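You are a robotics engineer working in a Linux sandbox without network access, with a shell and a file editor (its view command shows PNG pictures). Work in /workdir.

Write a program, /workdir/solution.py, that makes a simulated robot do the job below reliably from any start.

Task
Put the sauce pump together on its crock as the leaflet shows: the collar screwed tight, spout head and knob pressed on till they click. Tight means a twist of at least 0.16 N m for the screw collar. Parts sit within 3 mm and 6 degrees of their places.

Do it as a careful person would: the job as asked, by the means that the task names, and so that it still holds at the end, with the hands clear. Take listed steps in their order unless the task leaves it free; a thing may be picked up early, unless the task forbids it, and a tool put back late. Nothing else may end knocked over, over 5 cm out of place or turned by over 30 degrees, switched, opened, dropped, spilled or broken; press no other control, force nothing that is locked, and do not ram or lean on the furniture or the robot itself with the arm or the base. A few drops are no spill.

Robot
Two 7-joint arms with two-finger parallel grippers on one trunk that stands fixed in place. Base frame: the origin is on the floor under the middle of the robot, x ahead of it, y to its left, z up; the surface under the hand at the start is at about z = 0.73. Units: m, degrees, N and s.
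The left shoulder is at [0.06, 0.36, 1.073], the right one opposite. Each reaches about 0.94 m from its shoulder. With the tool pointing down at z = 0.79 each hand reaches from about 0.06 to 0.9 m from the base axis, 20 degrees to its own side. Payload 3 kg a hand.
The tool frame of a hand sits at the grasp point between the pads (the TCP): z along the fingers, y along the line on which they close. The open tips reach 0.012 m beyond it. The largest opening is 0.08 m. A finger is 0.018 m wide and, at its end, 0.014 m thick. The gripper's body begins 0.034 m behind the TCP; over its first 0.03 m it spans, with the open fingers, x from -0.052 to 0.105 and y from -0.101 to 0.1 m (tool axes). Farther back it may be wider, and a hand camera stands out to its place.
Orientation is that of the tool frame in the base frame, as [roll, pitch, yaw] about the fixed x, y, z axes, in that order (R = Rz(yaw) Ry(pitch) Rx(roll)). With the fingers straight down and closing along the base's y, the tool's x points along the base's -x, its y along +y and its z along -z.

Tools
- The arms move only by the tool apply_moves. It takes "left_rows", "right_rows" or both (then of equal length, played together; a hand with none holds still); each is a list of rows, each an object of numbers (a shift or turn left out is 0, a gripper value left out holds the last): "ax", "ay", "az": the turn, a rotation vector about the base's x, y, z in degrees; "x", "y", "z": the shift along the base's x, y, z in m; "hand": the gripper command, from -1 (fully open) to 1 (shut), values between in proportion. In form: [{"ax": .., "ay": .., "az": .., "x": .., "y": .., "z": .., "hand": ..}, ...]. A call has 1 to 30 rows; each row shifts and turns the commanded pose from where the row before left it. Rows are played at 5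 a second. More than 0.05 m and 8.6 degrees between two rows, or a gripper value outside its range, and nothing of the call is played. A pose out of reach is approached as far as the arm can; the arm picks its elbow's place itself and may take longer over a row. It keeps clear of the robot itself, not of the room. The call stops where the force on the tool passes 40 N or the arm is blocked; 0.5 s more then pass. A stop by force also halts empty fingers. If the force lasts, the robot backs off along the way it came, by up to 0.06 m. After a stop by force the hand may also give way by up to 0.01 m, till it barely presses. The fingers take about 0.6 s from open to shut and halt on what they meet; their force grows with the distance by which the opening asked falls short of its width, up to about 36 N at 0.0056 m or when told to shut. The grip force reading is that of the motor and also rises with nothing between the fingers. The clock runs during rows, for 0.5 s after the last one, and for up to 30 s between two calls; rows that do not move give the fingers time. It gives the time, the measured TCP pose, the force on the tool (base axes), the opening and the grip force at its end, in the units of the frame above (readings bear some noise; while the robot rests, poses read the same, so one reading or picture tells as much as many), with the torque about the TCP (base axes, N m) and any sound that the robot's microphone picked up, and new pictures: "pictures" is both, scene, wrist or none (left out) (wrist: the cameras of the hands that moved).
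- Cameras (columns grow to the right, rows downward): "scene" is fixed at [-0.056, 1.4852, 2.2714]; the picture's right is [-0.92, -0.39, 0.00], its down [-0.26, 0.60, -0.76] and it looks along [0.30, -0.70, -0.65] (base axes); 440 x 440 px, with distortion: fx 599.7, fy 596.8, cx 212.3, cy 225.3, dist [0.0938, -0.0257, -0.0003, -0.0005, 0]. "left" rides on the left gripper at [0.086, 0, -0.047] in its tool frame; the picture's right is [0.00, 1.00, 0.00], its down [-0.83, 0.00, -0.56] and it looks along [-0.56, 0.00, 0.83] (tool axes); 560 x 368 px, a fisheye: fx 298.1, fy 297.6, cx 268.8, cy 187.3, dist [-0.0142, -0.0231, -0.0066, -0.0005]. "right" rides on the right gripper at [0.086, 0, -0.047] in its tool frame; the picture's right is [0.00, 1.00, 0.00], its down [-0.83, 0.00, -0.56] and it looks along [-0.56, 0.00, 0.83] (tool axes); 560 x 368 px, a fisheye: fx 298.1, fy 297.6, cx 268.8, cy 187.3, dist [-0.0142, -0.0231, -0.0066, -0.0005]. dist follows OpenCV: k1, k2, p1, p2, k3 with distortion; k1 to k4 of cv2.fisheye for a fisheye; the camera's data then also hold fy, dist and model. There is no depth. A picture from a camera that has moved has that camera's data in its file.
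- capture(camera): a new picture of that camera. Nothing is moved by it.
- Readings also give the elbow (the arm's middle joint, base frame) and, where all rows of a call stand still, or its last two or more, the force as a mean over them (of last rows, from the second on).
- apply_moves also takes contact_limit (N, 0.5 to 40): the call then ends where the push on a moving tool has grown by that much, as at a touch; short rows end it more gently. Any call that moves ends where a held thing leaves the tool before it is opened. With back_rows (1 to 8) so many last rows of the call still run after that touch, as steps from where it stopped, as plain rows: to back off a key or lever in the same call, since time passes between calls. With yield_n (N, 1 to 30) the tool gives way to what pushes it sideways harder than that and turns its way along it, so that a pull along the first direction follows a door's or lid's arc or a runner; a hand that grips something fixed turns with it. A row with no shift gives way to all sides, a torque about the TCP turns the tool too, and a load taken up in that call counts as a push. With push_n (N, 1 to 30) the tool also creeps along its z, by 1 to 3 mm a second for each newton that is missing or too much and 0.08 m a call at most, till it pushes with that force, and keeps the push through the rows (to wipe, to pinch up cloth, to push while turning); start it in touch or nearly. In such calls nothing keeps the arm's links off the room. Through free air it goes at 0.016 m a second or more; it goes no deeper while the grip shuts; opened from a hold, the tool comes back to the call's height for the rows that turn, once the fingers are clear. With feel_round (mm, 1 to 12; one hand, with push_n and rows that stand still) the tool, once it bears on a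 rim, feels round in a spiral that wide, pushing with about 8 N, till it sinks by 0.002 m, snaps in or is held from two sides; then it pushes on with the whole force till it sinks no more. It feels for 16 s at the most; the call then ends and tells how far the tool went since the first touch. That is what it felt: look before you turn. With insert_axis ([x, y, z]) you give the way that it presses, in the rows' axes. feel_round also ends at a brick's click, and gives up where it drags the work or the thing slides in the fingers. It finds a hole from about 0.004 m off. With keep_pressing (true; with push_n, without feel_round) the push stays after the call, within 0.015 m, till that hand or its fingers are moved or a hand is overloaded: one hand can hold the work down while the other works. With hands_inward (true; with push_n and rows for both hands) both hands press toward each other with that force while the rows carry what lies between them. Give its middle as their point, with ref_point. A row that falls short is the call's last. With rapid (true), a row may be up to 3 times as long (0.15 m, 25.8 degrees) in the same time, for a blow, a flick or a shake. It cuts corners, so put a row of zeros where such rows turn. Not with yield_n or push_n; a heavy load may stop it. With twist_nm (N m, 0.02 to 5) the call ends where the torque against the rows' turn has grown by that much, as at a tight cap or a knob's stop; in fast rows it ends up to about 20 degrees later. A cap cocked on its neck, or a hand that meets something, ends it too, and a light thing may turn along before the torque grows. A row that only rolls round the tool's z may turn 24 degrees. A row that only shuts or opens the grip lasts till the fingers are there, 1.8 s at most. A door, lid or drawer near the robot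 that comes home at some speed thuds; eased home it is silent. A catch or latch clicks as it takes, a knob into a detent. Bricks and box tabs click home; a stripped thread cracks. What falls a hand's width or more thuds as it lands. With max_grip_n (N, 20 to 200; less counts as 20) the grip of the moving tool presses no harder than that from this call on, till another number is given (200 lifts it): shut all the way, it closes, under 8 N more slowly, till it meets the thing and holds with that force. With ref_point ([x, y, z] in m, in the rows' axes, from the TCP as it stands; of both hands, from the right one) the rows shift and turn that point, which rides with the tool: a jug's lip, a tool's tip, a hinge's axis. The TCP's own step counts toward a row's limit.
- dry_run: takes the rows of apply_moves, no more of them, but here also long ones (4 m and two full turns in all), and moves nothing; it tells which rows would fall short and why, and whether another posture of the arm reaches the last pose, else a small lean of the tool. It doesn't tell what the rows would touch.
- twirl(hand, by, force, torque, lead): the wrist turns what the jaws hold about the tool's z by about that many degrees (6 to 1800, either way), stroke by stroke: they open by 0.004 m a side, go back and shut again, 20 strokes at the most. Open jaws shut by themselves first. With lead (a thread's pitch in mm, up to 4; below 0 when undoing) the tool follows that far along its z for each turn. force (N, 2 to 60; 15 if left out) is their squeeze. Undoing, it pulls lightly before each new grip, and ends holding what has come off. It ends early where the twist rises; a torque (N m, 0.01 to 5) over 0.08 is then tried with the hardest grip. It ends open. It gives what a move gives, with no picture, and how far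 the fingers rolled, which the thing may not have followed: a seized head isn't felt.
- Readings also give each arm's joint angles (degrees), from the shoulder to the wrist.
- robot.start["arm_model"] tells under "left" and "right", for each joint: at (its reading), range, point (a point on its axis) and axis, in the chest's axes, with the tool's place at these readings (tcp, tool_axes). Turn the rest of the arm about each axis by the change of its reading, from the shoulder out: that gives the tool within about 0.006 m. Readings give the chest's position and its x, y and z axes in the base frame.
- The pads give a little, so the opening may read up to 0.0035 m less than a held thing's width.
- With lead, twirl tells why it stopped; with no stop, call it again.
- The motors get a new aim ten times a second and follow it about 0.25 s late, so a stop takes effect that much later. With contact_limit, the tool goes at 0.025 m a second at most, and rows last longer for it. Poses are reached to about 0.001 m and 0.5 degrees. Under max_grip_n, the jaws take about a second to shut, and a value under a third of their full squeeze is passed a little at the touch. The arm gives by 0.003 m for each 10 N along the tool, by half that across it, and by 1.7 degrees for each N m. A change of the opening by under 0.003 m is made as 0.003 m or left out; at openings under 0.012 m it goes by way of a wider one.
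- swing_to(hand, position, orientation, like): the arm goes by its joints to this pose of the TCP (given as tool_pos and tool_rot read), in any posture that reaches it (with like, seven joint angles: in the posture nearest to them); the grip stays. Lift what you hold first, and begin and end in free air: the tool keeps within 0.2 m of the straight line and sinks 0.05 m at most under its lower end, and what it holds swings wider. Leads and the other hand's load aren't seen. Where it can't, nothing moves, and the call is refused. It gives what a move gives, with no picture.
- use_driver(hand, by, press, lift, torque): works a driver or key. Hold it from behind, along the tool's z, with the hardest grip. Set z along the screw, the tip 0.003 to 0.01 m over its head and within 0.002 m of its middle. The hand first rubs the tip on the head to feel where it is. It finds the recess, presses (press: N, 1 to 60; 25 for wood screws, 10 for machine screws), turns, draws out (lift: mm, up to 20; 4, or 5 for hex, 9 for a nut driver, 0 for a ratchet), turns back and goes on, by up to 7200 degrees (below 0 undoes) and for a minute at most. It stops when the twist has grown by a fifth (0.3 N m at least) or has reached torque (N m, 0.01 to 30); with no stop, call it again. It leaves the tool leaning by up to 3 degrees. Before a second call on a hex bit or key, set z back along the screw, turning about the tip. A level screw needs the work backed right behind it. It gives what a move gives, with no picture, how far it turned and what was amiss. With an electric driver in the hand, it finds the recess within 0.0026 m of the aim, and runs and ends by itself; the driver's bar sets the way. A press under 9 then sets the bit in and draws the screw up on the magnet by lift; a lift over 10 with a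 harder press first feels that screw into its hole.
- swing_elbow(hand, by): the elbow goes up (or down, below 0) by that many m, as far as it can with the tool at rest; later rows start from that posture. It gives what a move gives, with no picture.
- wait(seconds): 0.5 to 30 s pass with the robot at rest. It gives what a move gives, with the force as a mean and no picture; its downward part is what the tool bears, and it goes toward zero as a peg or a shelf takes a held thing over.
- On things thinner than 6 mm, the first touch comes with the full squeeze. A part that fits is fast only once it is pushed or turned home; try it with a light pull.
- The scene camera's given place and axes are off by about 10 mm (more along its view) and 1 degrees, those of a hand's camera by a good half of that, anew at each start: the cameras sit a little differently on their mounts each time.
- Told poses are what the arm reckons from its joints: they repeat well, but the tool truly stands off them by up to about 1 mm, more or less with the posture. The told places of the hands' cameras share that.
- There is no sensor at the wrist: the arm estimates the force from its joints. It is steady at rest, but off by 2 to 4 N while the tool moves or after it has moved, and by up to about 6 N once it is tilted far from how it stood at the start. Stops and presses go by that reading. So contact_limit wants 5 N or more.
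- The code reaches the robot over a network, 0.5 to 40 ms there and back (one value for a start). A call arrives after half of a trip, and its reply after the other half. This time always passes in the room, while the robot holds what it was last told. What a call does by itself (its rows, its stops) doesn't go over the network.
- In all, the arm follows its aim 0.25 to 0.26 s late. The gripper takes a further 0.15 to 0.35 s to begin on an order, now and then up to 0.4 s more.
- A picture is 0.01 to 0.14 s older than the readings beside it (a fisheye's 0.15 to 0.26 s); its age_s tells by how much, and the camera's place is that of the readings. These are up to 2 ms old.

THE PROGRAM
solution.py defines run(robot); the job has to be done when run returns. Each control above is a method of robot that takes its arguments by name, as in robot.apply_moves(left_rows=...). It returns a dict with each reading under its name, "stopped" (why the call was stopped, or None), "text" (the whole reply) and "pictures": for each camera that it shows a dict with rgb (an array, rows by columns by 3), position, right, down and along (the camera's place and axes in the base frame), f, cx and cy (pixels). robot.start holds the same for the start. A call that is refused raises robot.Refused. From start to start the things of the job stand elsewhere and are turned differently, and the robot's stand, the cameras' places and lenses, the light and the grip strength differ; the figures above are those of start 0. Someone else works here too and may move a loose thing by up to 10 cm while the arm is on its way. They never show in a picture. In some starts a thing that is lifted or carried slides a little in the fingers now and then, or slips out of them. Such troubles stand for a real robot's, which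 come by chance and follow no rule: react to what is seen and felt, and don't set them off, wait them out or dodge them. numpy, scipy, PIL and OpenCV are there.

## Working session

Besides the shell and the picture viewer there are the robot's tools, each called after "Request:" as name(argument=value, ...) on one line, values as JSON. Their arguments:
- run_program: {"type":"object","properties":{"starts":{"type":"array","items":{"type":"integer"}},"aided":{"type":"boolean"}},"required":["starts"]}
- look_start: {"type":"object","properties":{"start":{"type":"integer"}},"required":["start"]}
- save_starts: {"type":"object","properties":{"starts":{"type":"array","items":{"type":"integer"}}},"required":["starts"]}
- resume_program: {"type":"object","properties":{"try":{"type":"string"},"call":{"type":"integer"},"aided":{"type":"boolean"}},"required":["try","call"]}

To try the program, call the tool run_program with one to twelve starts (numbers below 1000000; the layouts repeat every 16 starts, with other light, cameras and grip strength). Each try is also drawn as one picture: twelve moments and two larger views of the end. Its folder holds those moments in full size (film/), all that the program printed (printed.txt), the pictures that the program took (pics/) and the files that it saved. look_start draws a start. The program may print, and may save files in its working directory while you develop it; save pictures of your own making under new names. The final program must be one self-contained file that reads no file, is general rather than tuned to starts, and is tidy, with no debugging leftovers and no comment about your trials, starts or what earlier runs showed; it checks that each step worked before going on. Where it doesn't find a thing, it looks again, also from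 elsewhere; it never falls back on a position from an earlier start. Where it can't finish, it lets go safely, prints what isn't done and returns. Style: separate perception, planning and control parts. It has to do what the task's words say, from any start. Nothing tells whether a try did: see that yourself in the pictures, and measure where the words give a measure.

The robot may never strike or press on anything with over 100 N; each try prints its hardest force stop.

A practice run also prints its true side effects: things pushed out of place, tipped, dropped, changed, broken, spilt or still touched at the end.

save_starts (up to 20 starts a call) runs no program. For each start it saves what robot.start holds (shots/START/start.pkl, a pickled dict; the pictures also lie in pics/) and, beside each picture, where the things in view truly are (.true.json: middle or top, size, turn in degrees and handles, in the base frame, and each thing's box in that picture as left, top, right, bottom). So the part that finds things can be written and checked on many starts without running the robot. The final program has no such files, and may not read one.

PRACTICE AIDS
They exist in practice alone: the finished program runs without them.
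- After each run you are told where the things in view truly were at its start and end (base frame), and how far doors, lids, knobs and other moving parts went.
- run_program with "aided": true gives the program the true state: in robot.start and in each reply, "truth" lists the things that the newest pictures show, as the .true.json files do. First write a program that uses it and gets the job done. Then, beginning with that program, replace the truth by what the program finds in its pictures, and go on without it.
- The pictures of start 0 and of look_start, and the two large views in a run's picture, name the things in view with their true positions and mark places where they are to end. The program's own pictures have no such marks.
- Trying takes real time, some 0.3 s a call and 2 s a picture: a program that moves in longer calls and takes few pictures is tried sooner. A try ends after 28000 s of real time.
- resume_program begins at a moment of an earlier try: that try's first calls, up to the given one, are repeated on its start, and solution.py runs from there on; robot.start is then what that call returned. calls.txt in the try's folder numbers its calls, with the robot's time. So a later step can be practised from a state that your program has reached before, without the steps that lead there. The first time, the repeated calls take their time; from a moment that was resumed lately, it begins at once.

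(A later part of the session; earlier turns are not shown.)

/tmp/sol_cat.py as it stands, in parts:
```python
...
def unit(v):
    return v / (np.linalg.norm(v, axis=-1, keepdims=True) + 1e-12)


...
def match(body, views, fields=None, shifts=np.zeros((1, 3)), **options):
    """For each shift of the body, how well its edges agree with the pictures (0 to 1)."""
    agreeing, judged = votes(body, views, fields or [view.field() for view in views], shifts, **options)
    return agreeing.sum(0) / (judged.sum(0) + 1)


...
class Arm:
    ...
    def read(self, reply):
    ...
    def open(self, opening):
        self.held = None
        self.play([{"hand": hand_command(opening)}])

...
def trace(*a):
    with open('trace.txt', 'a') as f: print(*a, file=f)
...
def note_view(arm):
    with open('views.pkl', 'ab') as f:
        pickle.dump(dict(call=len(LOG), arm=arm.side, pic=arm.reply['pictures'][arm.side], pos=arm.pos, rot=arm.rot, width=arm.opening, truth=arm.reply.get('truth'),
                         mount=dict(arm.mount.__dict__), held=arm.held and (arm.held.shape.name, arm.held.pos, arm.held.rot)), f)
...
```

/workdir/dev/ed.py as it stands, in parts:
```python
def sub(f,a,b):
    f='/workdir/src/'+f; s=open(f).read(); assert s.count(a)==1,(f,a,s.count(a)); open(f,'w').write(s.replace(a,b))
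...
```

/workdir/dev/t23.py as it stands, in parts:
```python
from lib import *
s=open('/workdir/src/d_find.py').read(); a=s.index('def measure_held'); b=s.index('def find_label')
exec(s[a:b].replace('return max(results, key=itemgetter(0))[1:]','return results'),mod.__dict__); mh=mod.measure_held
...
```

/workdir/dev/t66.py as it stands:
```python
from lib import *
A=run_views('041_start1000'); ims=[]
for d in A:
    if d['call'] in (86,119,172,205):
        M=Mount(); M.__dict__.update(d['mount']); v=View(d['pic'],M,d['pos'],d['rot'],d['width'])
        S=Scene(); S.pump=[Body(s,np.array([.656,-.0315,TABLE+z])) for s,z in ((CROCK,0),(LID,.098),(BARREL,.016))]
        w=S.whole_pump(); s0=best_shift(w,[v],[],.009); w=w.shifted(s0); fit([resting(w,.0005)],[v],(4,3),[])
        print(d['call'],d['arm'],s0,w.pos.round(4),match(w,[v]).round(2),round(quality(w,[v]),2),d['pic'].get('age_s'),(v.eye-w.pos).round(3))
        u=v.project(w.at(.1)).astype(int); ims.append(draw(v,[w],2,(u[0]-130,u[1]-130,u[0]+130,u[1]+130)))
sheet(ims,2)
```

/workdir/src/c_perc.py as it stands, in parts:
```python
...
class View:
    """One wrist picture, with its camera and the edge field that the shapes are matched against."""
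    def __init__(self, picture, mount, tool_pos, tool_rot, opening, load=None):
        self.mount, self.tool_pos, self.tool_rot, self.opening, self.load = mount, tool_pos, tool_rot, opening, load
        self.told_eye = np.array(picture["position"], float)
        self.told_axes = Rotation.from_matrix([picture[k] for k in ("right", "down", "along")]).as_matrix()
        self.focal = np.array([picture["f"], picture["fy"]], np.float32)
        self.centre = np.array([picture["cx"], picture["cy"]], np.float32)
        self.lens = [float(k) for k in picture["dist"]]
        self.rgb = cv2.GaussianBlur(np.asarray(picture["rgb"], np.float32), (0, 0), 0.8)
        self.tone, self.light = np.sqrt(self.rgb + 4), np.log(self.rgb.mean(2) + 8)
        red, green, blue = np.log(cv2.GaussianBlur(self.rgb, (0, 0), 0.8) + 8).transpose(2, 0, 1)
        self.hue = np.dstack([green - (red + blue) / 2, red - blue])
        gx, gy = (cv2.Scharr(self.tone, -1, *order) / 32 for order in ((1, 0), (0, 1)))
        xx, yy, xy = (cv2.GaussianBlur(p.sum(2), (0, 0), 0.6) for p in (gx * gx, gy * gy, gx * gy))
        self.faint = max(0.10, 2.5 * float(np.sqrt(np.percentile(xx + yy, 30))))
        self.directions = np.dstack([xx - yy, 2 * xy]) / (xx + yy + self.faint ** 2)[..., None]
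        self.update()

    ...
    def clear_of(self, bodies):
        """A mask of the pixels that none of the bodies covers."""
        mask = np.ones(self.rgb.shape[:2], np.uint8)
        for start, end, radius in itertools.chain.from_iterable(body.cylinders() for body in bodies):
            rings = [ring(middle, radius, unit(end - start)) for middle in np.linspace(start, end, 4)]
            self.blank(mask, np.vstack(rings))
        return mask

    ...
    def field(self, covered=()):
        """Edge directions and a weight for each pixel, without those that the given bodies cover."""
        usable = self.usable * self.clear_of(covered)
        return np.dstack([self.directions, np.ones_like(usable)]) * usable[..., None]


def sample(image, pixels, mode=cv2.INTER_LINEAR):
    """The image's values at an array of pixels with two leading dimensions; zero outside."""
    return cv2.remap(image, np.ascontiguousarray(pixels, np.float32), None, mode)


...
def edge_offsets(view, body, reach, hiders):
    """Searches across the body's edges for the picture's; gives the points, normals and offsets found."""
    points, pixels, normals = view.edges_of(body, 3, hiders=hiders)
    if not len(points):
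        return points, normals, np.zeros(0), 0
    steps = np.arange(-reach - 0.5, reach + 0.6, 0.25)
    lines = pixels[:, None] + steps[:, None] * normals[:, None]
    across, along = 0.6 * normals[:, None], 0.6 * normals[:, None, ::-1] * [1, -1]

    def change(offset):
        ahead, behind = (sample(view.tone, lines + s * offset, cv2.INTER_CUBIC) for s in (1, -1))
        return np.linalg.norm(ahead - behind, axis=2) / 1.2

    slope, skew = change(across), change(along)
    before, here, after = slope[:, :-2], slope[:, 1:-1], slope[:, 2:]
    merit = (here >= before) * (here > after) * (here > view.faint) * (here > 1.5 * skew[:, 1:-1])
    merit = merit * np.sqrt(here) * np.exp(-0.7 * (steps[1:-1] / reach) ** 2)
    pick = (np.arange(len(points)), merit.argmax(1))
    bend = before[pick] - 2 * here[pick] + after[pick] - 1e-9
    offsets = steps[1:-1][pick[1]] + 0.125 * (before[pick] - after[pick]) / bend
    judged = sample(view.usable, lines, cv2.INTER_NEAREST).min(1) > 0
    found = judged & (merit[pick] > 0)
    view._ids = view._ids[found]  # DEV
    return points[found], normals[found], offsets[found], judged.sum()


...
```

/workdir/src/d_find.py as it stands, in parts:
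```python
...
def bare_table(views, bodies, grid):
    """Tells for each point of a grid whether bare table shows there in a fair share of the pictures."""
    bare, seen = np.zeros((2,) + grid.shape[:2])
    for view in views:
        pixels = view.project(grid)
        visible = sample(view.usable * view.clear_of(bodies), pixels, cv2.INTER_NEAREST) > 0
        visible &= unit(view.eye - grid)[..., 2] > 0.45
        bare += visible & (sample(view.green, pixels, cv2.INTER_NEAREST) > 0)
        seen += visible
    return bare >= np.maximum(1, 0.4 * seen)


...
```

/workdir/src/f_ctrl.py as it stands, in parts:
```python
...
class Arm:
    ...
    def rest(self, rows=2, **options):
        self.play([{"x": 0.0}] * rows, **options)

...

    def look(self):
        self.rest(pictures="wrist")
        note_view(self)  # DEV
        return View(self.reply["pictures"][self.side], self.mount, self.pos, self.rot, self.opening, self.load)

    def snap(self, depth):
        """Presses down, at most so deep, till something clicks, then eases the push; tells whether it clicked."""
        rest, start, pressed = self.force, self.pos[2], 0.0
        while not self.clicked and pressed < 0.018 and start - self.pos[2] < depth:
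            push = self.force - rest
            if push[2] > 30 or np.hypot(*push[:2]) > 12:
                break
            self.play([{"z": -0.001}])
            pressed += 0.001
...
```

Request:
save_starts(starts=[2019,2020,2021,2022,2023,2024,2025,2026,2027,2028,2029,2030,2031,2032,2033,2034,2035,2036,2037,2038])

```text
shots/2019: start.pkl, pics/000_scene.true.json, pics/000_right.true.json, pics/000_left.true.json
shots/2020: start.pkl, pics/000_scene.true.json, pics/000_right.true.json, pics/000_left.true.json
shots/2021: start.pkl, pics/000_scene.true.json, pics/000_right.true.json, pics/000_left.true.json
shots/2022: start.pkl, pics/000_scene.true.json, pics/000_right.true.json, pics/000_left.true.json
shots/2023: start.pkl, pics/000_scene.true.json, pics/000_right.true.json, pics/000_left.true.json
shots/2024: start.pkl, pics/000_scene.true.json, pics/000_right.true.json, pics/000_left.true.json
shots/2025: start.pkl, pics/000_scene.true.json, pics/000_right.true.json, pics/000_left.true.json
shots/2026: start.pkl, pics/000_scene.true.json, pics/000_right.true.json, pics/000_left.true.json
shots/2027: start.pkl, pics/000_scene.true.json, pics/000_right.true.json, pics/000_left.true.json
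shots/2028: start.pkl, pics/000_scene.true.json, pics/000_right.true.json, pics/000_left.true.json
shots/2029: start.pkl, pics/000_scene.true.json, pics/000_right.true.json, pics/000_left.true.json
shots/2030: start.pkl, pics/000_scene.true.json, pics/000_right.true.json, pics/000_left.true.json
shots/2031: start.pkl, pics/000_scene.true.json, pics/000_right.true.json, pics/000_left.true.json
shots/2032: start.pkl, pics/000_scene.true.json, pics/000_right.true.json, pics/000_left.true.json
shots/2033: start.pkl, pics/000_scene.true.json, pics/000_right.true.json, pics/000_left.true.json
shots/2034: start.pkl, pics/000_scene.true.json, pics/000_right.true.json, pics/000_left.true.json
shots/2035: start.pkl, pics/000_scene.true.json, pics/000_right.true.json, pics/000_left.true.json
shots/2036: start.pkl, pics/000_scene.true.json, pics/000_right.true.json, pics/000_left.true.json
shots/2037: start.pkl, pics/000_scene.true.json, pics/000_right.true.json, pics/000_left.true.json
shots/2038: start.pkl, pics/000_scene.true.json, pics/000_right.true.json, pics/000_left.true.json
```

Request:
save_starts(starts=[2039,2040,2041,2042,2043,2044,2045,2046,2047,2048,2049,2050,2051,2052,2053,2054,2055,2056,2057,2058])

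```text
shots/2039: start.pkl, pics/000_scene.true.json, pics/000_right.true.json, pics/000_left.true.json
shots/2040: start.pkl, pics/000_scene.true.json, pics/000_right.true.json, pics/000_left.true.json
shots/2041: start.pkl, pics/000_scene.true.json, pics/000_right.true.json, pics/000_left.true.json
shots/2042: start.pkl, pics/000_scene.true.json, pics/000_right.true.json, pics/000_left.true.json
shots/2043: start.pkl, pics/000_scene.true.json, pics/000_right.true.json, pics/000_left.true.json
shots/2044: start.pkl, pics/000_scene.true.json, pics/000_right.true.json, pics/000_left.true.json
shots/2045: start.pkl, pics/000_scene.true.json, pics/000_right.true.json, pics/000_left.true.json
shots/2046: start.pkl, pics/000_scene.true.json, pics/000_right.true.json, pics/000_left.true.json
shots/2047: start.pkl, pics/000_scene.true.json, pics/000_right.true.json, pics/000_left.true.json
shots/2048: start.pkl, pics/000_scene.true.json, pics/000_right.true.json, pics/000_left.true.json
shots/2049: start.pkl, pics/000_scene.true.json, pics/000_right.true.json, pics/000_left.true.json
shots/2050: start.pkl, pics/000_scene.true.json, pics/000_right.true.json, pics/000_left.true.json
shots/2051: start.pkl, pics/000_scene.true.json, pics/000_right.true.json, pics/000_left.true.json
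shots/2052: start.pkl, pics/000_scene.true.json, pics/000_right.true.json, pics/000_left.true.json
shots/2053: start.pkl, pics/000_scene.true.json, pics/000_right.true.json, pics/000_left.true.json
shots/2054: start.pkl, pics/000_scene.true.json, pics/000_right.true.json, pics/000_left.true.json
shots/2055: start.pkl, pics/000_scene.true.json, pics/000_right.true.json, pics/000_left.true.json
shots/2056: start.pkl, pics/000_scene.true.json, pics/000_right.true.json, pics/000_left.true.json
shots/2057: start.pkl, pics/000_scene.true.json, pics/000_right.true.json, pics/000_left.true.json
shots/2058: start.pkl, pics/000_scene.true.json, pics/000_right.true.json, pics/000_left.true.json
```

Request:
save_starts(starts=[2059,2060,2061,2062,2063,2064,2065,2066,2067,2068,2069,2070,2071,2072,2073,2074,2075,2076,2077,2078])

```text
shots/2059: start.pkl, pics/000_scene.true.json, pics/000_right.true.json, pics/000_left.true.json
shots/2060: start.pkl, pics/000_scene.true.json, pics/000_right.true.json, pics/000_left.true.json
shots/2061: start.pkl, pics/000_scene.true.json, pics/000_right.true.json, pics/000_left.true.json
shots/2062: start.pkl, pics/000_scene.true.json, pics/000_right.true.json, pics/000_left.true.json
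shots/2063: start.pkl, pics/000_scene.true.json, pics/000_right.true.json, pics/000_left.true.json
shots/2064: start.pkl, pics/000_scene.true.json, pics/000_right.true.json, pics/000_left.true.json
shots/2065: start.pkl, pics/000_scene.true.json, pics/000_right.true.json, pics/000_left.true.json
shots/2066: start.pkl, pics/000_scene.true.json, pics/000_right.true.json, pics/000_left.true.json
shots/2067: start.pkl, pics/000_scene.true.json, pics/000_right.true.json, pics/000_left.true.json
shots/2068: start.pkl, pics/000_scene.true.json, pics/000_right.true.json, pics/000_left.true.json
shots/2069: start.pkl, pics/000_scene.true.json, pics/000_right.true.json, pics/000_left.true.json
shots/2070: start.pkl, pics/000_scene.true.json, pics/000_right.true.json, pics/000_left.true.json
shots/2071: start.pkl, pics/000_scene.true.json, pics/000_right.true.json, pics/000_left.true.json
shots/2072: start.pkl, pics/000_scene.true.json, pics/000_right.true.json, pics/000_left.true.json
shots/2073: start.pkl, pics/000_scene.true.json, pics/000_right.true.json, pics/000_left.true.json
shots/2074: start.pkl, pics/000_scene.true.json, pics/000_right.true.json, pics/000_left.true.json
shots/2075: start.pkl, pics/000_scene.true.json, pics/000_right.true.json, pics/000_left.true.json
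shots/2076: start.pkl, pics/000_scene.true.json, pics/000_right.true.json, pics/000_left.true.json
shots/2077: start.pkl, pics/000_scene.true.json, pics/000_right.true.json, pics/000_left.true.json
shots/2078: start.pkl, pics/000_scene.true.json, pics/000_right.true.json, pics/000_left.true.json
```

Request:
save_starts(starts=[2079,2080,2081,2082,2083,2084,2085,2086,2087,2088,2089,2090,2091,2092,2093,2094,2095,2096,2097,2098])

```text
shots/2079: start.pkl, pics/000_scene.true.json, pics/000_right.true.json, pics/000_left.true.json
shots/2080: start.pkl, pics/000_scene.true.json, pics/000_right.true.json, pics/000_left.true.json
shots/2081: start.pkl, pics/000_scene.true.json, pics/000_right.true.json, pics/000_left.true.json
shots/2082: start.pkl, pics/000_scene.true.json, pics/000_right.true.json, pics/000_left.true.json
shots/2083: start.pkl, pics/000_scene.true.json, pics/000_right.true.json, pics/000_left.true.json
shots/2084: start.pkl, pics/000_scene.true.json, pics/000_right.true.json, pics/000_left.true.json
shots/2085: start.pkl, pics/000_scene.true.json, pics/000_right.true.json, pics/000_left.true.json
shots/2086: start.pkl, pics/000_scene.true.json, pics/000_right.true.json, pics/000_left.true.json
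shots/2087: start.pkl, pics/000_scene.true.json, pics/000_right.true.json, pics/000_left.true.json
shots/2088: start.pkl, pics/000_scene.true.json, pics/000_right.true.json, pics/000_left.true.json
shots/2089: start.pkl, pics/000_scene.true.json, pics/000_right.true.json, pics/000_left.true.json
shots/2090: start.pkl, pics/000_scene.true.json, pics/000_right.true.json, pics/000_left.true.json
shots/2091: start.pkl, pics/000_scene.true.json, pics/000_right.true.json, pics/000_left.true.json
shots/2092: start.pkl, pics/000_scene.true.json, pics/000_right.true.json, pics/000_left.true.json
shots/2093: start.pkl, pics/000_scene.true.json, pics/000_right.true.json, pics/000_left.true.json
shots/2094: start.pkl, pics/000_scene.true.json, pics/000_right.true.json, pics/000_left.true.json
shots/2095: start.pkl, pics/000_scene.true.json, pics/000_right.true.json, pics/000_left.true.json
shots/2096: start.pkl, pics/000_scene.true.json, pics/000_right.true.json, pics/000_left.true.json
shots/2097: start.pkl, pics/000_scene.true.json, pics/000_right.true.json, pics/000_left.true.json
shots/2098: start.pkl, pics/000_scene.true.json, pics/000_right.true.json, pics/000_left.true.json
```

```bash
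cd /workdir/dev; cat > t68.py <<'EOF'
import glob,cv2,numpy as np
rows=[]
fs=glob.glob('/workdir/shots/2*/pics/000_[lr]*t.png')+glob.glob('/workdir/shots/1000/pics/000_[lr]*t.png')
fs=[f for f in fs if int(f.split('/')[3])>=1000]
for f in fs+glob.glob('/workdir/runs/0[34][0-8]_*/pics/000_[lr]*t.png'):
    im=cv2.imread(f).astype(np.float32)[60:300,110:450]; g=im.mean(2)
    b,gr,r=np.log(im+8).transpose(2,0,1); hue=np.dstack([gr-(r+b)/2,r-b]); m=(hue[...,0]>np.percentile(hue[...,0],70))
    hp=g-cv2.GaussianBlur(g,(0,0),1.2); noise=np.median(np.abs(hp[m]))/np.median(g[m])*100
    e=lambda s:np.percentile(np.hypot(*np.gradient(cv2.GaussianBlur(g,(0,0),s))),99.5)
    rows.append((f.split('/')[3].split('start')[-1]+f[-8].replace('l','L').replace('i','R')+('' if 'shots' in f else '*'),np.median(g[m]),g.mean(),noise,e(.6)/e(2.5),np.median(hue[m][:,0]),np.median(hue[m][:,1])))
rows=list({r[0]:r for r in rows}.values()); print(len(rows))
for i,n in enumerate(('table','mean','noise','sharp','green','red'),1):
    s=sorted(rows,key=lambda r:r[i]); print(n,'LOW',*[f'{r[0]}:{r[i]:.3g}' for r in s[:6]],'| med %.3g'%s[len(s)//2][i],'| HIGH',*[f'{r[0]}:{r[i]:.3g}' for r in s[-7:]])
print([r for r in rows if r[0].startswith('1000R')][0])
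EOF
python t68.py | sed 's/np.float32//g'
```

```text
294
table LOW 2076R:116 310R*:119 2088R:122 2093R:124 1009R*:125 2005R:128 | med 168 | HIGH 2055R:214 1010L*:217 2055L:218 2085L:220 2015L:221 1010R*:221 2018R:236
mean LOW 206L*:111 113L*:122 310R*:122 1009L*:122 2076R:123 2045R:125 | med 157 | HIGH 2021R:200 2049R:203 1010R*:208 1000R:209 1000R*:209 2055R:219 2018R:228
noise LOW 2065R:0.193 2091L:0.229 1011R*:0.238 2010L:0.247 2085L:0.259 123L*:0.26 | med 0.479 | HIGH 302R*:0.898 2037L:0.909 2042L:0.933 1007L*:0.943 2088L:0.973 200L*:0.996 310R*:1.01
sharp LOW 2015R:1.83 2R*:1.83 2002R:1.88 2022R:1.92 2036R:1.93 1007R*:1.94 | med 2.43 | HIGH 2081R:2.88 2098L:2.9 2095L:2.9 2074L:2.92 1006L*:2.93 2038L:2.95 2021L:2.96
green LOW 202L*:0.0712 2089R:0.0717 2018R:0.0735 123L*:0.0738 2036L:0.076 2080L:0.0764 | med 0.105 | HIGH 201L*:0.131 1005R*:0.131 2064L:0.132 8R*:0.136 2063R:0.137 1003R*:0.137 2093R:0.145
red LOW 2093R:-0.18 2095L:-0.119 2026L:-0.108 2091R:-0.0946 2048L:-0.0818 2L*:-0.0791 | med 0.0306 | HIGH 127R*:0.15 2094L:0.156 2011R:0.156 8L*:0.163 2037R:0.174 307L*:0.2 2019L:0.241
('1000R', (207.33333), (208.95811), (0.43099332), (2.1249583), (0.09928036), (0.063084126))
```

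```bash
cd /workdir/dev; python - <<'EOF'
from ed import *
sub('c_perc.py',"""        self.tone, self.light = np.sqrt(self.rgb + 4), np.log(self.rgb.mean(2) + 8)
""","""        self.tone, self.light = np.sqrt(self.rgb + 4), np.log(self.rgb.mean(2) + 8)
        self.glare = cv2.erode((self.rgb.min(2) > 240).astype(np.uint8), np.ones((5, 5)))   # no edge can show there
""")
sub('c_perc.py',"""        usable = self.usable * self.clear_of(covered)
        return np.dstack""","""        usable = self.usable * (1 - self.glare) * self.clear_of(covered)
        return np.dstack""")
sub('c_perc.py',"""    return points[found], normals[found], offsets[found], judged.sum()
""","""    blinded = sample(view.glare, pixels[None], cv2.INTER_NEAREST)[0] > 0
    return points[found], normals[found], offsets[found], (judged & (found | ~blinded)).sum()
""")
sub('d_find.py',"""        visible &= unit(view.eye - grid)[..., 2] > 0.45
        bare += visible & (sample(view.green, pixels, cv2.INTER_NEAREST) > 0)
        seen += visible
""","""        visible &= unit(view.eye - grid)[..., 2] > 0.45
        green = sample(view.green, pixels, cv2.INTER_NEAREST) > 0
        bare += visible & green
        seen += visible & (green | (sample(view.rgb, pixels).max(2) < 248))
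""")
sub('f_ctrl.py',"""    def look(self):
        self.rest(pictures="wrist")
        note_view(self)  # DEV
        return View(self.reply["pictures"][self.side], self.mount, self.pos, self.rot, self.opening, self.load)
""","""    def look(self):
        \"\"\"Takes a picture at rest, and again while the camera's exposure is coming down from a glare.\"\"\"
        glare = 1.0
        for _ in range(4):
            self.rest(pictures="wrist")
            view = View(self.reply["pictures"][self.side], self.mount, self.pos, self.rot, self.opening, self.load)
            before, glare = glare, view.glare.mean()
            if not 0.15 < glare < before - 0.01:
                break
        if before < 1: trace("  glare", _, round(before, 2), round(glare, 2))  # DEV
        note_view(self)  # DEV
        return view
""")
EOF
python t66.py; cd ..; ./build.sh dev
```

```text
86 right [-1.50000000e-03 -1.73472348e-18  0.00000000e+00] [ 0.654  -0.0324  0.7313] [0.76] 0.45 0.241 [0.001 0.003 0.247]
119 right [-0.0015 -0.0015  0.    ] [ 0.6543 -0.0333  0.7323] [0.84] 0.59 0.212 [0.003 0.002 0.246]
172 right [-1.50000000e-03 -1.73472348e-18  0.00000000e+00] [ 0.6542 -0.0323  0.7314] [0.74] 0.46 0.219 [0.002 0.002 0.247]
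205 right [-0.0015 -0.0015  0.    ] [ 0.6545 -0.0329  0.7318] [0.84] 0.68 0.242 [0.002 0.003 0.246]
2147 solution.py
```

Request:
run_program(starts=[2018,2055,2021,2049,2015,2093,2019,2076], aided=true)

```text
start 2018: the program ran to its end; ended at 1026 s after 577 calls; force stops 0; side effects: none; picture: runs/047_start2018/film.png
truly, at the start (base frame, m): sauce crock middle [0.761, 0.058, 0.782], turned 141.0 degrees; crock lid middle [0.77, 0.219, 0.744], turned -114.0 degrees; pump barrel middle [0.845, -0.075, 0.794], turned 61.0 degrees; valve ball middle [0.56, 0.072, 0.739], turned -13.0 degrees; pump spring middle [0.67, -0.105, 0.76], turned 134.0 degrees; pump plunger middle [0.786, -0.19, 0.774], turned 71.0 degrees; screw collar middle [0.582, 0.177, 0.747], turned -108.0 degrees; spout head middle [0.729, -0.149, 0.747], turned 172.0 degrees; push knob middle [0.559, -0.015, 0.74], turned 25.0 degrees; large tier middle [0.61, -0.347, 0.743], turned -90.0 degrees; crank grip middle [0.65, 0.375, 0.752], turned -90.0 degrees; fountain basin middle [0.78, -0.333, 0.745], turned -90.0 degrees; small parts board middle [0.6, -0.138, 0.742], turned -90.0 degrees; crank nut middle [0.72, 0.375, 0.741], turned -90.0 degrees; tier spacer middle [0.59, -0.478, 0.738], turned -90.0 degrees; churn crank middle [0.6, 0.485, 0.753], turned -90.0 degrees
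truly, at the end (base frame, m): sauce crock middle [0.764, 0.057, 0.782], turned 138.0 degrees; crock lid middle [0.765, 0.057, 0.842], turned -134.0 degrees; pump plunger middle [0.765, 0.057, 0.874], turned 29.0 degrees; screw collar middle [0.765, 0.057, 0.859], turned -117.0 degrees; spout head middle [0.787, 0.081, 0.923], turned 138.0 degrees; push knob middle [0.765, 0.057, 0.942], turned -7.0 degrees; tier spacer middle [0.59, -0.478, 0.738], turned -90.0 degrees; churn crank middle [0.6, 0.485, 0.753], turned -90.0 degrees; tier spacer middle [0.59, -0.558, 0.738], turned -90.0 degrees; large tier middle [0.61, -0.348, 0.743], turned -90.0 degrees; crank grip middle [0.65, 0.375, 0.752], turned -90.0 degrees
Setback: the collar slipped out of the fingers
Setback: the spout head slipped out of the fingers
The pump is put together.

start 2055: the program ran to its end; ended at 768 s after 432 calls; force stops 0; side effects: none; picture: runs/047_start2055/film.png
truly, at the start (base frame, m): sauce crock middle [0.621, 0.119, 0.782], turned -14.0 degrees; crock lid middle [0.767, 0.311, 0.744], turned 73.0 degrees; pump barrel middle [0.752, 0.195, 0.794], turned 21.0 degrees; valve ball middle [0.757, -0.14, 0.739], turned -127.0 degrees; pump spring middle [0.485, -0.112, 0.76], turned 1.0 degrees; pump plunger middle [0.583, 0.014, 0.774], turned -101.0 degrees; screw collar middle [0.491, 0.201, 0.747], turned 6.0 degrees; spout head middle [0.723, -0.009, 0.747], turned 55.0 degrees; push knob middle [0.639, 0.242, 0.74], turned -94.0 degrees; crank grip middle [0.6, 0.425, 0.752], turned -90.0 degrees; small parts board middle [0.55, -0.087, 0.742], turned -90.0 degrees; crank nut middle [0.67, 0.425, 0.741], turned -90.0 degrees; large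 tier middle [0.56, -0.297, 0.743], turned -90.0 degrees; churn crank middle [0.55, 0.535, 0.753], turned -90.0 degrees; fountain basin middle [0.73, -0.282, 0.745], turned -90.0 degrees; can lid middle [0.65, 0.53, 0.743], turned -90.0 degrees
truly, at the end (base frame, m): sauce crock middle [0.623, 0.12, 0.782], turned -15.0 degrees; crock lid middle [0.624, 0.121, 0.842], turned -37.0 degrees; pump plunger middle [0.624, 0.121, 0.874], turned 140.0 degrees; screw collar middle [0.624, 0.121, 0.86], turned -3.0 degrees; spout head middle [0.615, 0.09, 0.923], turned -16.0 degrees; push knob middle [0.624, 0.12, 0.942], turned -118.0 degrees; tier spacer middle [0.54, -0.507, 0.738], turned -90.0 degrees; tier spacer middle [0.54, -0.427, 0.738], turned -90.0 degrees; crank grip middle [0.6, 0.425, 0.752], turned -90.0 degrees; large tier middle [0.56, -0.297, 0.743], turned -90.0 degrees; can lid middle [0.65, 0.53, 0.743], turned -90.0 degrees; fountain base middle [0.69, -0.467, 0.772], turned -90.0 degrees; crank nut middle [0.67, 0.425, 0.741], turned -90.0 degrees
Setback: the collar slipped out of the fingers
The pump is put together.

start 2021: the program ran to its end; ended at 865 s after 477 calls; force stops 0; side effects: none; picture: runs/047_start2021/film.png
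truly, at the start (base frame, m): sauce crock middle [0.742, -0.022, 0.782], turned 8.0 degrees; crock lid middle [0.737, 0.139, 0.744], turned -42.0 degrees; pump barrel middle [0.518, -0.06, 0.794], turned -3.0 degrees; valve ball middle [0.489, -0.157, 0.739], turned 159.0 degrees; pump spring middle [0.519, 0.057, 0.76], turned 143.0 degrees; pump plunger middle [0.776, -0.164, 0.774], turned -110.0 degrees; screw collar middle [0.619, 0.15, 0.747], turned -92.0 degrees; spout head middle [0.607, -0.035, 0.747], turned -98.0 degrees; push knob middle [0.502, 0.144, 0.74], turned -43.0 degrees; small parts board middle [0.55, -0.187, 0.742], turned -90.0 degrees; fountain basin middle [0.73, -0.382, 0.745], turned -90.0 degrees; large tier middle [0.56, -0.397, 0.743], turned -90.0 degrees; crank grip middle [0.6, 0.325, 0.752], turned -90.0 degrees; crank nut middle [0.67, 0.325, 0.741], turned -90.0 degrees; leaflet middle [0.945, -0.068, 0.863], turned -91.0 degrees; churn crank middle [0.55, 0.435, 0.753], turned -90.0 degrees
truly, at the end (base frame, m): sauce crock middle [0.741, -0.024, 0.782], turned 5.0 degrees; crock lid middle [0.74, -0.024, 0.842], turned -68.0 degrees; pump barrel middle [0.74, -0.023, 0.809], turned -35.0 degrees; valve ball middle [0.74, -0.023, 0.758], turned -161.0 degrees; pump spring middle [0.74, -0.023, 0.8], turned 101.0 degrees; pump plunger middle [0.74, -0.024, 0.874], turned -134.0 degrees; screw collar middle [0.74, -0.024, 0.859], turned -127.0 degrees; spout head middle [0.743, -0.056, 0.923], turned 6.0 degrees; push knob middle [0.74, -0.024, 0.942], turned -49.0 degrees; tier spacer middle [0.54, -0.527, 0.738], turned -90.0 degrees; churn crank middle [0.55, 0.435, 0.753], turned -90.0 degrees; large tier middle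 [0.56, -0.397, 0.743], turned -90.0 degrees; tier spacer middle [0.54, -0.607, 0.738], turned -90.0 degrees; crank grip middle [0.6, 0.325, 0.752], turned -90.0 degrees; can lid middle [0.65, 0.43, 0.743], turned -90.0 degrees; churn bridge middle [0.65, 0.54, 0.737], turned 0.0 degrees
Setback: the lid isn't where it was
Setback: the lid slipped out of the fingers
The pump is put together.

start 2049: the program ran to its end; ended at 716 s after 419 calls; force stops 0; side effects: none; picture: runs/047_start2049/film.png
truly, at the start (base frame, m): sauce crock middle [0.696, 0.151, 0.782], turned 68.0 degrees; crock lid middle [0.557, 0.255, 0.744], turned 0.0 degrees; pump barrel middle [0.713, 0.034, 0.794], turned 87.0 degrees; valve ball middle [0.666, -0.113, 0.739], turned 160.0 degrees; pump spring middle [0.577, -0.2, 0.76], turned 42.0 degrees; pump plunger middle [0.566, 0.077, 0.774], turned -84.0 degrees; screw collar middle [0.537, 0.142, 0.747], turned 12.0 degrees; spout head middle [0.811, 0.024, 0.747], turned -123.0 degrees; push knob middle [0.827, 0.216, 0.74], turned -122.0 degrees; large tier middle [0.61, -0.297, 0.743], turned -90.0 degrees; small parts board middle [0.6, -0.087, 0.742], turned -90.0 degrees; fountain basin middle [0.78, -0.282, 0.745], turned -90.0 degrees; crank grip middle [0.65, 0.425, 0.752], turned -90.0 degrees; tier spacer middle [0.59, -0.427, 0.738], turned -90.0 degrees; fountain base middle [0.74, -0.467, 0.772], turned -90.0 degrees; churn crank middle [0.6, 0.535, 0.753], turned -90.0 degrees
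truly, at the end (base frame, m): sauce crock middle [0.697, 0.15, 0.782], turned 66.0 degrees; crock lid middle [0.697, 0.15, 0.842], turned -8.0 degrees; pump plunger middle [0.697, 0.15, 0.874], turned -147.0 degrees; screw collar middle [0.697, 0.15, 0.86], turned 19.0 degrees; spout head middle [0.727, 0.137, 0.923], turned 66.0 degrees; push knob middle [0.697, 0.15, 0.942], turned -147.0 degrees; tier spacer middle [0.59, -0.507, 0.738], turned -90.0 degrees; tier spacer middle [0.59, -0.427, 0.738], turned -90.0 degrees; churn crank middle [0.6, 0.535, 0.753], turned -90.0 degrees; crank grip middle [0.65, 0.425, 0.752], turned -90.0 degrees; large tier middle [0.61, -0.297, 0.743], turned -90.0 degrees
The pump is put together.

start 2015: the program ran to its end; ended at 638 s after 394 calls; force stops 0; side effects: none; picture: runs/047_start2015/film.png
truly, at the start (base frame, m): sauce crock middle [0.721, -0.011, 0.782], turned -62.0 degrees; crock lid middle [0.727, 0.157, 0.744], turned -103.0 degrees; pump barrel middle [0.735, -0.213, 0.794], turned -124.0 degrees; valve ball middle [0.643, -0.127, 0.739], turned -86.0 degrees; pump spring middle [0.6, 0.07, 0.76], turned -64.0 degrees; pump plunger middle [0.838, -0.267, 0.774], turned 19.0 degrees; screw collar middle [0.501, -0.037, 0.747], turned 77.0 degrees; spout head middle [0.739, -0.142, 0.747], turned -77.0 degrees; push knob middle [0.613, 0.132, 0.74], turned -43.0 degrees; crank grip middle [0.6, 0.325, 0.752], turned -90.0 degrees; crank nut middle [0.67, 0.325, 0.741], turned -90.0 degrees; can lid middle [0.65, 0.43, 0.743], turned -90.0 degrees; churn crank middle [0.55, 0.435, 0.753], turned -90.0 degrees; small parts board middle [0.55, -0.187, 0.742], turned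 -90.0 degrees; large tier middle [0.56, -0.397, 0.743], turned -90.0 degrees; fountain basin middle [0.73, -0.382, 0.745], turned -90.0 degrees
truly, at the end (base frame, m): sauce crock middle [0.725, -0.009, 0.782], turned -66.0 degrees; crock lid middle [0.725, -0.009, 0.842], turned -122.0 degrees; pump barrel middle [0.726, -0.009, 0.809], turned -115.0 degrees; valve ball middle [0.726, -0.009, 0.758], turned -144.0 degrees; pump spring middle [0.725, -0.01, 0.8], turned -130.0 degrees; pump plunger middle [0.726, -0.01, 0.874], turned -123.0 degrees; screw collar middle [0.725, -0.009, 0.86], turned 75.0 degrees; spout head middle [0.696, -0.023, 0.924], turned -66.0 degrees; push knob middle [0.726, -0.009, 0.942], turned -67.0 degrees; tier spacer middle [0.54, -0.527, 0.738], turned -90.0 degrees; churn crank middle [0.55, 0.435, 0.753], turned -90.0 degrees; large tier middle [0.56, -0.397, 0.743], turned -90.0 degrees; tier spacer middle [0.54, -0.607, 0.738], turned -90.0 degrees; crank grip middle [0.6, 0.325, 0.752], turned -90.0 degrees; can lid middle [0.65, 0.43, 0.743], turned -90.0 degrees; churn bridge middle [0.65, 0.54, 0.737], turned 0.0 degrees
The pump is put together.

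start 2093: the program ran to its end; ended at 669 s after 399 calls; force stops 0; side effects: none; picture: runs/047_start2093/film.png
truly, at the start (base frame, m): sauce crock middle [0.598, 0.127, 0.782], turned 6.0 degrees; crock lid middle [0.686, 0.277, 0.744], turned 46.0 degrees; pump barrel middle [0.697, 0.107, 0.794], turned 103.0 degrees; valve ball middle [0.61, -0.098, 0.739], turned 149.0 degrees; pump spring middle [0.613, 0.012, 0.76], turned 21.0 degrees; pump plunger middle [0.754, -0.075, 0.774], turned -152.0 degrees; screw collar middle [0.541, 0.319, 0.747], turned -1.0 degrees; spout head middle [0.73, -0.017, 0.747], turned 85.0 degrees; push knob middle [0.538, 0.238, 0.74], turned 116.0 degrees; crank grip middle [0.6, 0.475, 0.752], turned -90.0 degrees; crank nut middle [0.67, 0.475, 0.741], turned -90.0 degrees; fountain basin middle [0.73, -0.232, 0.745], turned -90.0 degrees; churn crank middle [0.55, 0.585, 0.753], turned -90.0 degrees; small parts board middle [0.55, -0.037, 0.742], turned -90.0 degrees; can lid middle [0.65, 0.58, 0.743], turned -90.0 degrees; large tier middle [0.56, -0.247, 0.743], turned -90.0 degrees
truly, at the end (base frame, m): sauce crock middle [0.6, 0.124, 0.782], turned 3.0 degrees; crock lid middle [0.6, 0.123, 0.842], turned 22.0 degrees; pump plunger middle [0.6, 0.123, 0.874], turned 176.0 degrees; screw collar middle [0.6, 0.123, 0.86], turned -3.0 degrees; spout head middle [0.601, 0.091, 0.923], turned 2.0 degrees; push knob middle [0.6, 0.123, 0.942], turned 106.0 degrees; tier spacer middle [0.54, -0.457, 0.738], turned -90.0 degrees; tier spacer middle [0.54, -0.377, 0.738], turned -90.0 degrees; crank grip middle [0.6, 0.475, 0.752], turned -90.0 degrees; churn crank middle [0.55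, 0.585, 0.753], turned -90.0 degrees; crank nut middle [0.67, 0.475, 0.741], turned -90.0 degrees; can lid middle [0.65, 0.58, 0.743], turned -90.0 degrees; large tier middle [0.56, -0.247, 0.743], turned -90.0 degrees
The pump is put together.

start 2019: the program ran to its end; ended at 670 s after 384 calls; force stops 0; side effects: none; picture: runs/047_start2019/film.png
truly, at the start (base frame, m): sauce crock middle [0.742, 0.069, 0.782], turned 72.0 degrees; crock lid middle [0.703, 0.211, 0.744], turned 90.0 degrees; pump barrel middle [0.494, -0.055, 0.794], turned -47.0 degrees; valve ball middle [0.722, -0.182, 0.739], turned -113.0 degrees; pump spring middle [0.561, -0.071, 0.76], turned -33.0 degrees; pump plunger middle [0.615, -0.049, 0.774], turned -135.0 degrees; screw collar middle [0.53, 0.107, 0.747], turned -96.0 degrees; spout head middle [0.736, -0.075, 0.747], turned 156.0 degrees; push knob middle [0.513, 0.014, 0.74], turned -74.0 degrees; small parts board middle [0.55, -0.187, 0.742], turned -90.0 degrees; crank grip middle [0.6, 0.325, 0.752], turned -90.0 degrees; crank nut middle [0.67, 0.325, 0.741], turned -90.0 degrees; large tier middle [0.56, -0.397, 0.743], turned -90.0 degrees; churn crank middle [0.55, 0.435, 0.753], turned -90.0 degrees; can lid middle [0.65, 0.43, 0.743], turned -90.0 degrees
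truly, at the end (base frame, m): sauce crock middle [0.744, 0.069, 0.782], turned 70.0 degrees; crock lid middle [0.744, 0.068, 0.842], turned -22.0 degrees; pump plunger middle [0.744, 0.068, 0.874], turned -164.0 degrees; screw collar middle [0.744, 0.068, 0.86], turned -93.0 degrees; spout head middle [0.775, 0.056, 0.923], turned 69.0 degrees; push knob middle [0.745, 0.068, 0.942], turned -61.0 degrees; tier spacer middle [0.54, -0.527, 0.738], turned -90.0 degrees; churn crank middle [0.55, 0.435, 0.753], turned -90.0 degrees; large tier middle [0.56, -0.397, 0.743], turned -90.0 degrees; tier spacer middle [0.54, -0.607, 0.738], turned -90.0 degrees; crank grip middle [0.6, 0.325, 0.752], turned -90.0 degrees; can lid middle [0.65, 0.43, 0.743], turned -90.0 degrees; churn bridge middle [0.65, 0.54, 0.737], turned 0.0 degrees
The pump is put together.

start 2076: the program ran to its end; ended at 619 s after 383 calls; force stops 0; side effects: none; picture: runs/047_start2076/film.png
truly, at the start (base frame, m): sauce crock middle [0.662, 0.137, 0.782], turned -27.0 degrees; crock lid middle [0.655, 0.295, 0.744], turned 105.0 degrees; pump barrel middle [0.767, 0.016, 0.794], turned -104.0 degrees; valve ball middle [0.51, 0.055, 0.739], turned -91.0 degrees; pump spring middle [0.743, -0.051, 0.76], turned -133.0 degrees; pump plunger middle [0.627, -0.085, 0.774], turned -87.0 degrees; screw collar middle [0.659, -0.011, 0.747], turned -36.0 degrees; spout head middle [0.51, 0.131, 0.747], turned -59.0 degrees; push knob middle [0.491, 0.265, 0.74], turned -36.0 degrees; fountain basin middle [0.73, -0.233, 0.745], turned -90.0 degrees; large tier middle [0.56, -0.247, 0.743], turned -90.0 degrees; small parts board middle [0.55, -0.038, 0.742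], turned -90.0 degrees; crank grip middle [0.6, 0.475, 0.752], turned -90.0 degrees; fountain base middle [0.69, -0.417, 0.772], turned -90.0 degrees; tier spacer middle [0.54, -0.378, 0.738], turned -90.0 degrees; crank nut middle [0.67, 0.475, 0.741], turned -90.0 degrees
truly, at the end (base frame, m): sauce crock middle [0.663, 0.137, 0.782], turned -30.0 degrees; crock lid middle [0.662, 0.137, 0.842], turned 76.0 degrees; pump plunger middle [0.663, 0.137, 0.874], turned -104.0 degrees; screw collar middle [0.662, 0.137, 0.859], turned -48.0 degrees; spout head middle [0.647, 0.109, 0.923], turned -30.0 degrees; push knob middle [0.663, 0.137, 0.942], turned -89.0 degrees; tier spacer middle [0.54, -0.458, 0.738], turned -90.0 degrees; tier spacer middle [0.54, -0.378, 0.738], turned -90.0 degrees; crank grip middle [0.6, 0.475, 0.752], turned -90.0 degrees; churn crank middle [0.55, 0.585, 0.753], turned -90.0 degrees; crank nut middle [0.67, 0.475, 0.741], turned -90.0 degrees; can lid middle [0.65, 0.58, 0.743], turned -90.0 degrees; large tier middle [0.56, -0.247, 0.743], turned -90.0 degrees
The pump is put together.
```

```bash
cd /workdir; python dev/judge.py runs/047_*; cat > dev/margins.py <<'EOF'
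import sys,re,collections
for d in sys.argv[1:]:
    L=open(d+'/trace.txt').read().split('\n'); m=lambda p:[(float(x.group(1)),x.group(2)[:5]) for l in L for x in [re.search(p,l)] if x]
    lo=lambda v,n=1:' '.join('%.2f%s'%x for x in sorted(v)[:n])
    c=[(x.group(1)[:5],eval(x.group(2))) for l in L for x in [re.match(r'cands (.*) (\[.*\])',l)] if x]
    b=[(x.group(1),float(x.group(2))) for l in L for x in [re.search(r'bore (\w+) (\S+)',l)] if x]
    db=[round(max(v for k,v in b if k==n)-[v for k,v in b if k==n][0],2) for n in('ball','spring') if any(k==n for k,v in b)]
    err=max((max(abs(float(t)) for t in x.group(2).split()[:2]),x.group(1)) for l in L for x in [re.search(r'  (pump|both|at) .*err \[([^\]]*)\]',l)] if x)
    lab=max(abs((float(x.group(1))-float(x.group(3))+180)%360-180) for l in L for x in [re.search(r'label (\S+) (\S+) (-?\d\S*)',l)] if x and float(x.group(2))>.4) if any('label' in l for l in L) else -1
    print(d.split('start')[1],'cand',lo([(v[0],k) for k,v in c]),'gap',lo([(v[0]-v[1],k) for k,v in c if len(v)>1]),'pump',lo(m(r'  pump (\S+) (\S+)')),'rest',lo(m(r'  rest (\S+) (\S+)'),2),'seat',lo(m(r'seated (\S+) dz \S+ (\S+)')),'held',lo(m(r'  held (\S+) .*nominal (\S+)')),'bore',db,'err',err,'lab %.1f'%lab,'short',sum('  short' in l for l in L),'glare',sum('glare' in l for l in L))
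EOF
python dev/margins.py runs/047_* runs/038_*
```

```text
047_start2015 ok worst 1.4 pump plunger spout 0.0 crock moved 4 turned -4 Fmax 24
047_start2018 ok worst 2.2 pump barrel spout 0.0 crock moved 3 turned -3 Fmax 24
047_start2019 ok worst 1.6 spout head spout -1.0 crock moved 2 turned -2 Fmax 25
047_start2021 ok worst 1.5 spout head spout 1.0 crock moved 2 turned -3 Fmax 24
047_start2049 ok worst 1.0 valve ball spout 0.0 crock moved 1 turned -2 Fmax 24
047_start2055 ok worst 2.2 pump spring spout -1.0 crock moved 2 turned -1 Fmax 26
047_start2076 ok worst 1.1 screw collar spout 0.0 crock moved 1 turned -3 Fmax 24
047_start2093 ok worst 2.2 pump spring spout -1.0 crock moved 4 turned -3 Fmax 25
2015 cand 0.56sprin gap 0.34plung pump 0.67barre rest 0.54ball 0.54sprin seat 0.54plung held 0.57sprin bore [0.27, 0.33] err (2.0, 'pump') lab 0.5 short 8 glare 0
2018 cand 0.32spout gap 0.01spout pump 0.63crock rest 0.55sprin 0.57sprin seat 0.52plung held 0.50spout bore [0.44, 0.42] err (63.4, 'both') lab 0.5 short 8 glare 32
2019 cand 0.54sprin gap 0.38sprin pump 0.68barre rest 0.62spout 0.64sprin seat 0.60plung held 0.43ball bore [0.52, 0.38] err (1.4, 'pump') lab 0.0 short 8 glare 0
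2021 cand 0.54sprin gap 0.37sprin pump 0.66spout rest 0.06lid 0.59ball seat 0.56plung held 0.41spout bore [0.27, 0.24] err (2.2, 'pump') lab 0.5 short 8 glare 0
2049 cand 0.54sprin gap 0.33sprin pump 0.65barre rest 0.53sprin 0.60sprin seat 0.57plung held 0.34ball bore [0.68, 0.31] err (2.0, 'pump') lab 0.5 short 8 glare 1
2055 cand 0.65sprin gap 0.45barre pump 0.65plung rest 0.68barre 0.69spout seat 0.62plung held 0.47ball bore [0.8, 0.3] err (1.8, 'pump') lab 0.5 short 8 glare 1
2076 cand 0.57sprin gap 0.44plung pump 0.70colla rest 0.60sprin 0.61sprin seat 0.62plung held 0.65knob bore [0.67, 0.23] err (1.4, 'pump') lab 0.5 short 8 glare 0
2093 cand 0.58sprin gap 0.45plung pump 0.66spout rest 0.66sprin 0.67sprin seat 0.62lid held 0.39ball bore [0.62, 0.27] err (2.7, 'at') lab 0.5 short 10 glare 0
300 cand 0.55sprin gap 0.46sprin pump 0.64barre rest 0.08lid 0.62sprin seat 0.58lid held 0.69knob bore [0.63, 0.24] err (1.9, 'pump') lab 1.0 short 8 glare 0
301 cand 0.61sprin gap 0.41ball pump 0.69barre rest 0.51ball 0.61sprin seat 0.62lid held 0.57spout bore [0.65, 0.28] err (1.8, 'pump') lab 0.5 short 8 glare 0
302 cand 0.51sprin gap 0.35sprin pump 0.61crock rest 0.43ball 0.49sprin seat 0.50plung held 0.52spout bore [0.55, 0.28] err (1.5, 'pump') lab 1.0 short 8 glare 0
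303 cand 0.19barre gap 0.03barre pump 0.63crock rest 0.59barre 0.59plung seat 0.60plung held 0.45spout bore [0.27, 0.36] err (2.2, 'pump') lab 0.5 short 11 glare 0
304 cand 0.58ball gap 0.38sprin pump 0.68barre rest 0.64sprin 0.67plung seat 0.61plung held 0.47ball bore [0.09, 0.34] err (1.8, 'pump') lab 1.0 short 8 glare 0
305 cand 0.53sprin gap 0.32plung pump 0.58crock rest 0.53sprin 0.61ball seat 0.54plung held 0.34ball bore [0.7, 0.34] err (1.3, 'both') lab 1.0 short 8 glare 0
306 cand 0.23plung gap 0.04plung pump 0.63crock rest 0.46plung 0.56spout seat 0.60plung held 0.57plung bore [0.45, 0.39] err (1.9, 'pump') lab 1.0 short 8 glare 0
307 cand 0.51sprin gap 0.33sprin pump 0.66barre rest 0.57ball 0.59spout seat 0.57plung held 0.42spout bore [0.67, 0.33] err (3.5, 'pump') lab 0.5 short 8 glare 0
308 cand 0.55sprin gap 0.39plung pump 0.62spout rest 0.60sprin 0.61ball seat 0.58plung held 0.55ball bore [0.39, 0.39] err (2.3, 'both') lab 0.5 short 8 glare 0
309 cand 0.56sprin gap 0.36plung pump 0.60barre rest 0.52ball 0.63spout seat 0.56plung held 0.48ball bore [0.27, 0.34] err (2.1, 'pump') lab 1.0 short 8 glare 0
310 cand 0.56sprin gap 0.45sprin pump 0.66barre rest 0.55ball 0.60sprin seat 0.59lid held 0.61ball bore [0.7, 0.21] err (1.4, 'pump') lab 0.5 short 8 glare 0
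311 cand 0.62sprin gap 0.41plung pump 0.65crock rest 0.63sprin 0.69colla seat 0.59plung held 0.53ball bore [0.82, 0.23] err (2.0, 'pump') lab 0.5 short 8 glare 0
```

```bash
cd /workdir; ls; ls runs | tail -20; wc -l src/*.py; cat build.sh
```

```text
__pycache__
build.sh
dev
pics
runs
shots
solution.py
src
src_backup_1420
start0
view
040_start1001
040_start1002
040_start1003
040_start1004
040_start1005
040_start1006
040_start1007
040_start1008
040_start1009
040_start1010
040_start1011
041_start1000
047_start2015
047_start2018
047_start2019
047_start2021
047_start2049
047_start2055
047_start2076
047_start2093
    42 src/a_head.py
   237 src/b_shapes.py
   284 src/c_perc.py
   378 src/d_find.py
   463 src/e_plan.py
   686 src/f_ctrl.py
    57 src/y_dev.py
  2147 total
#!/bin/bash
# usage: build.sh dev|final
cd /workdir
if [ "$1" = final ]; then cat src/[a-x]_*.py | grep -v '# DEV$' > solution.py; else cat src/[a-y]_*.py > solution.py; fi
python -m py_compile solution.py && wc -l solution.py
```

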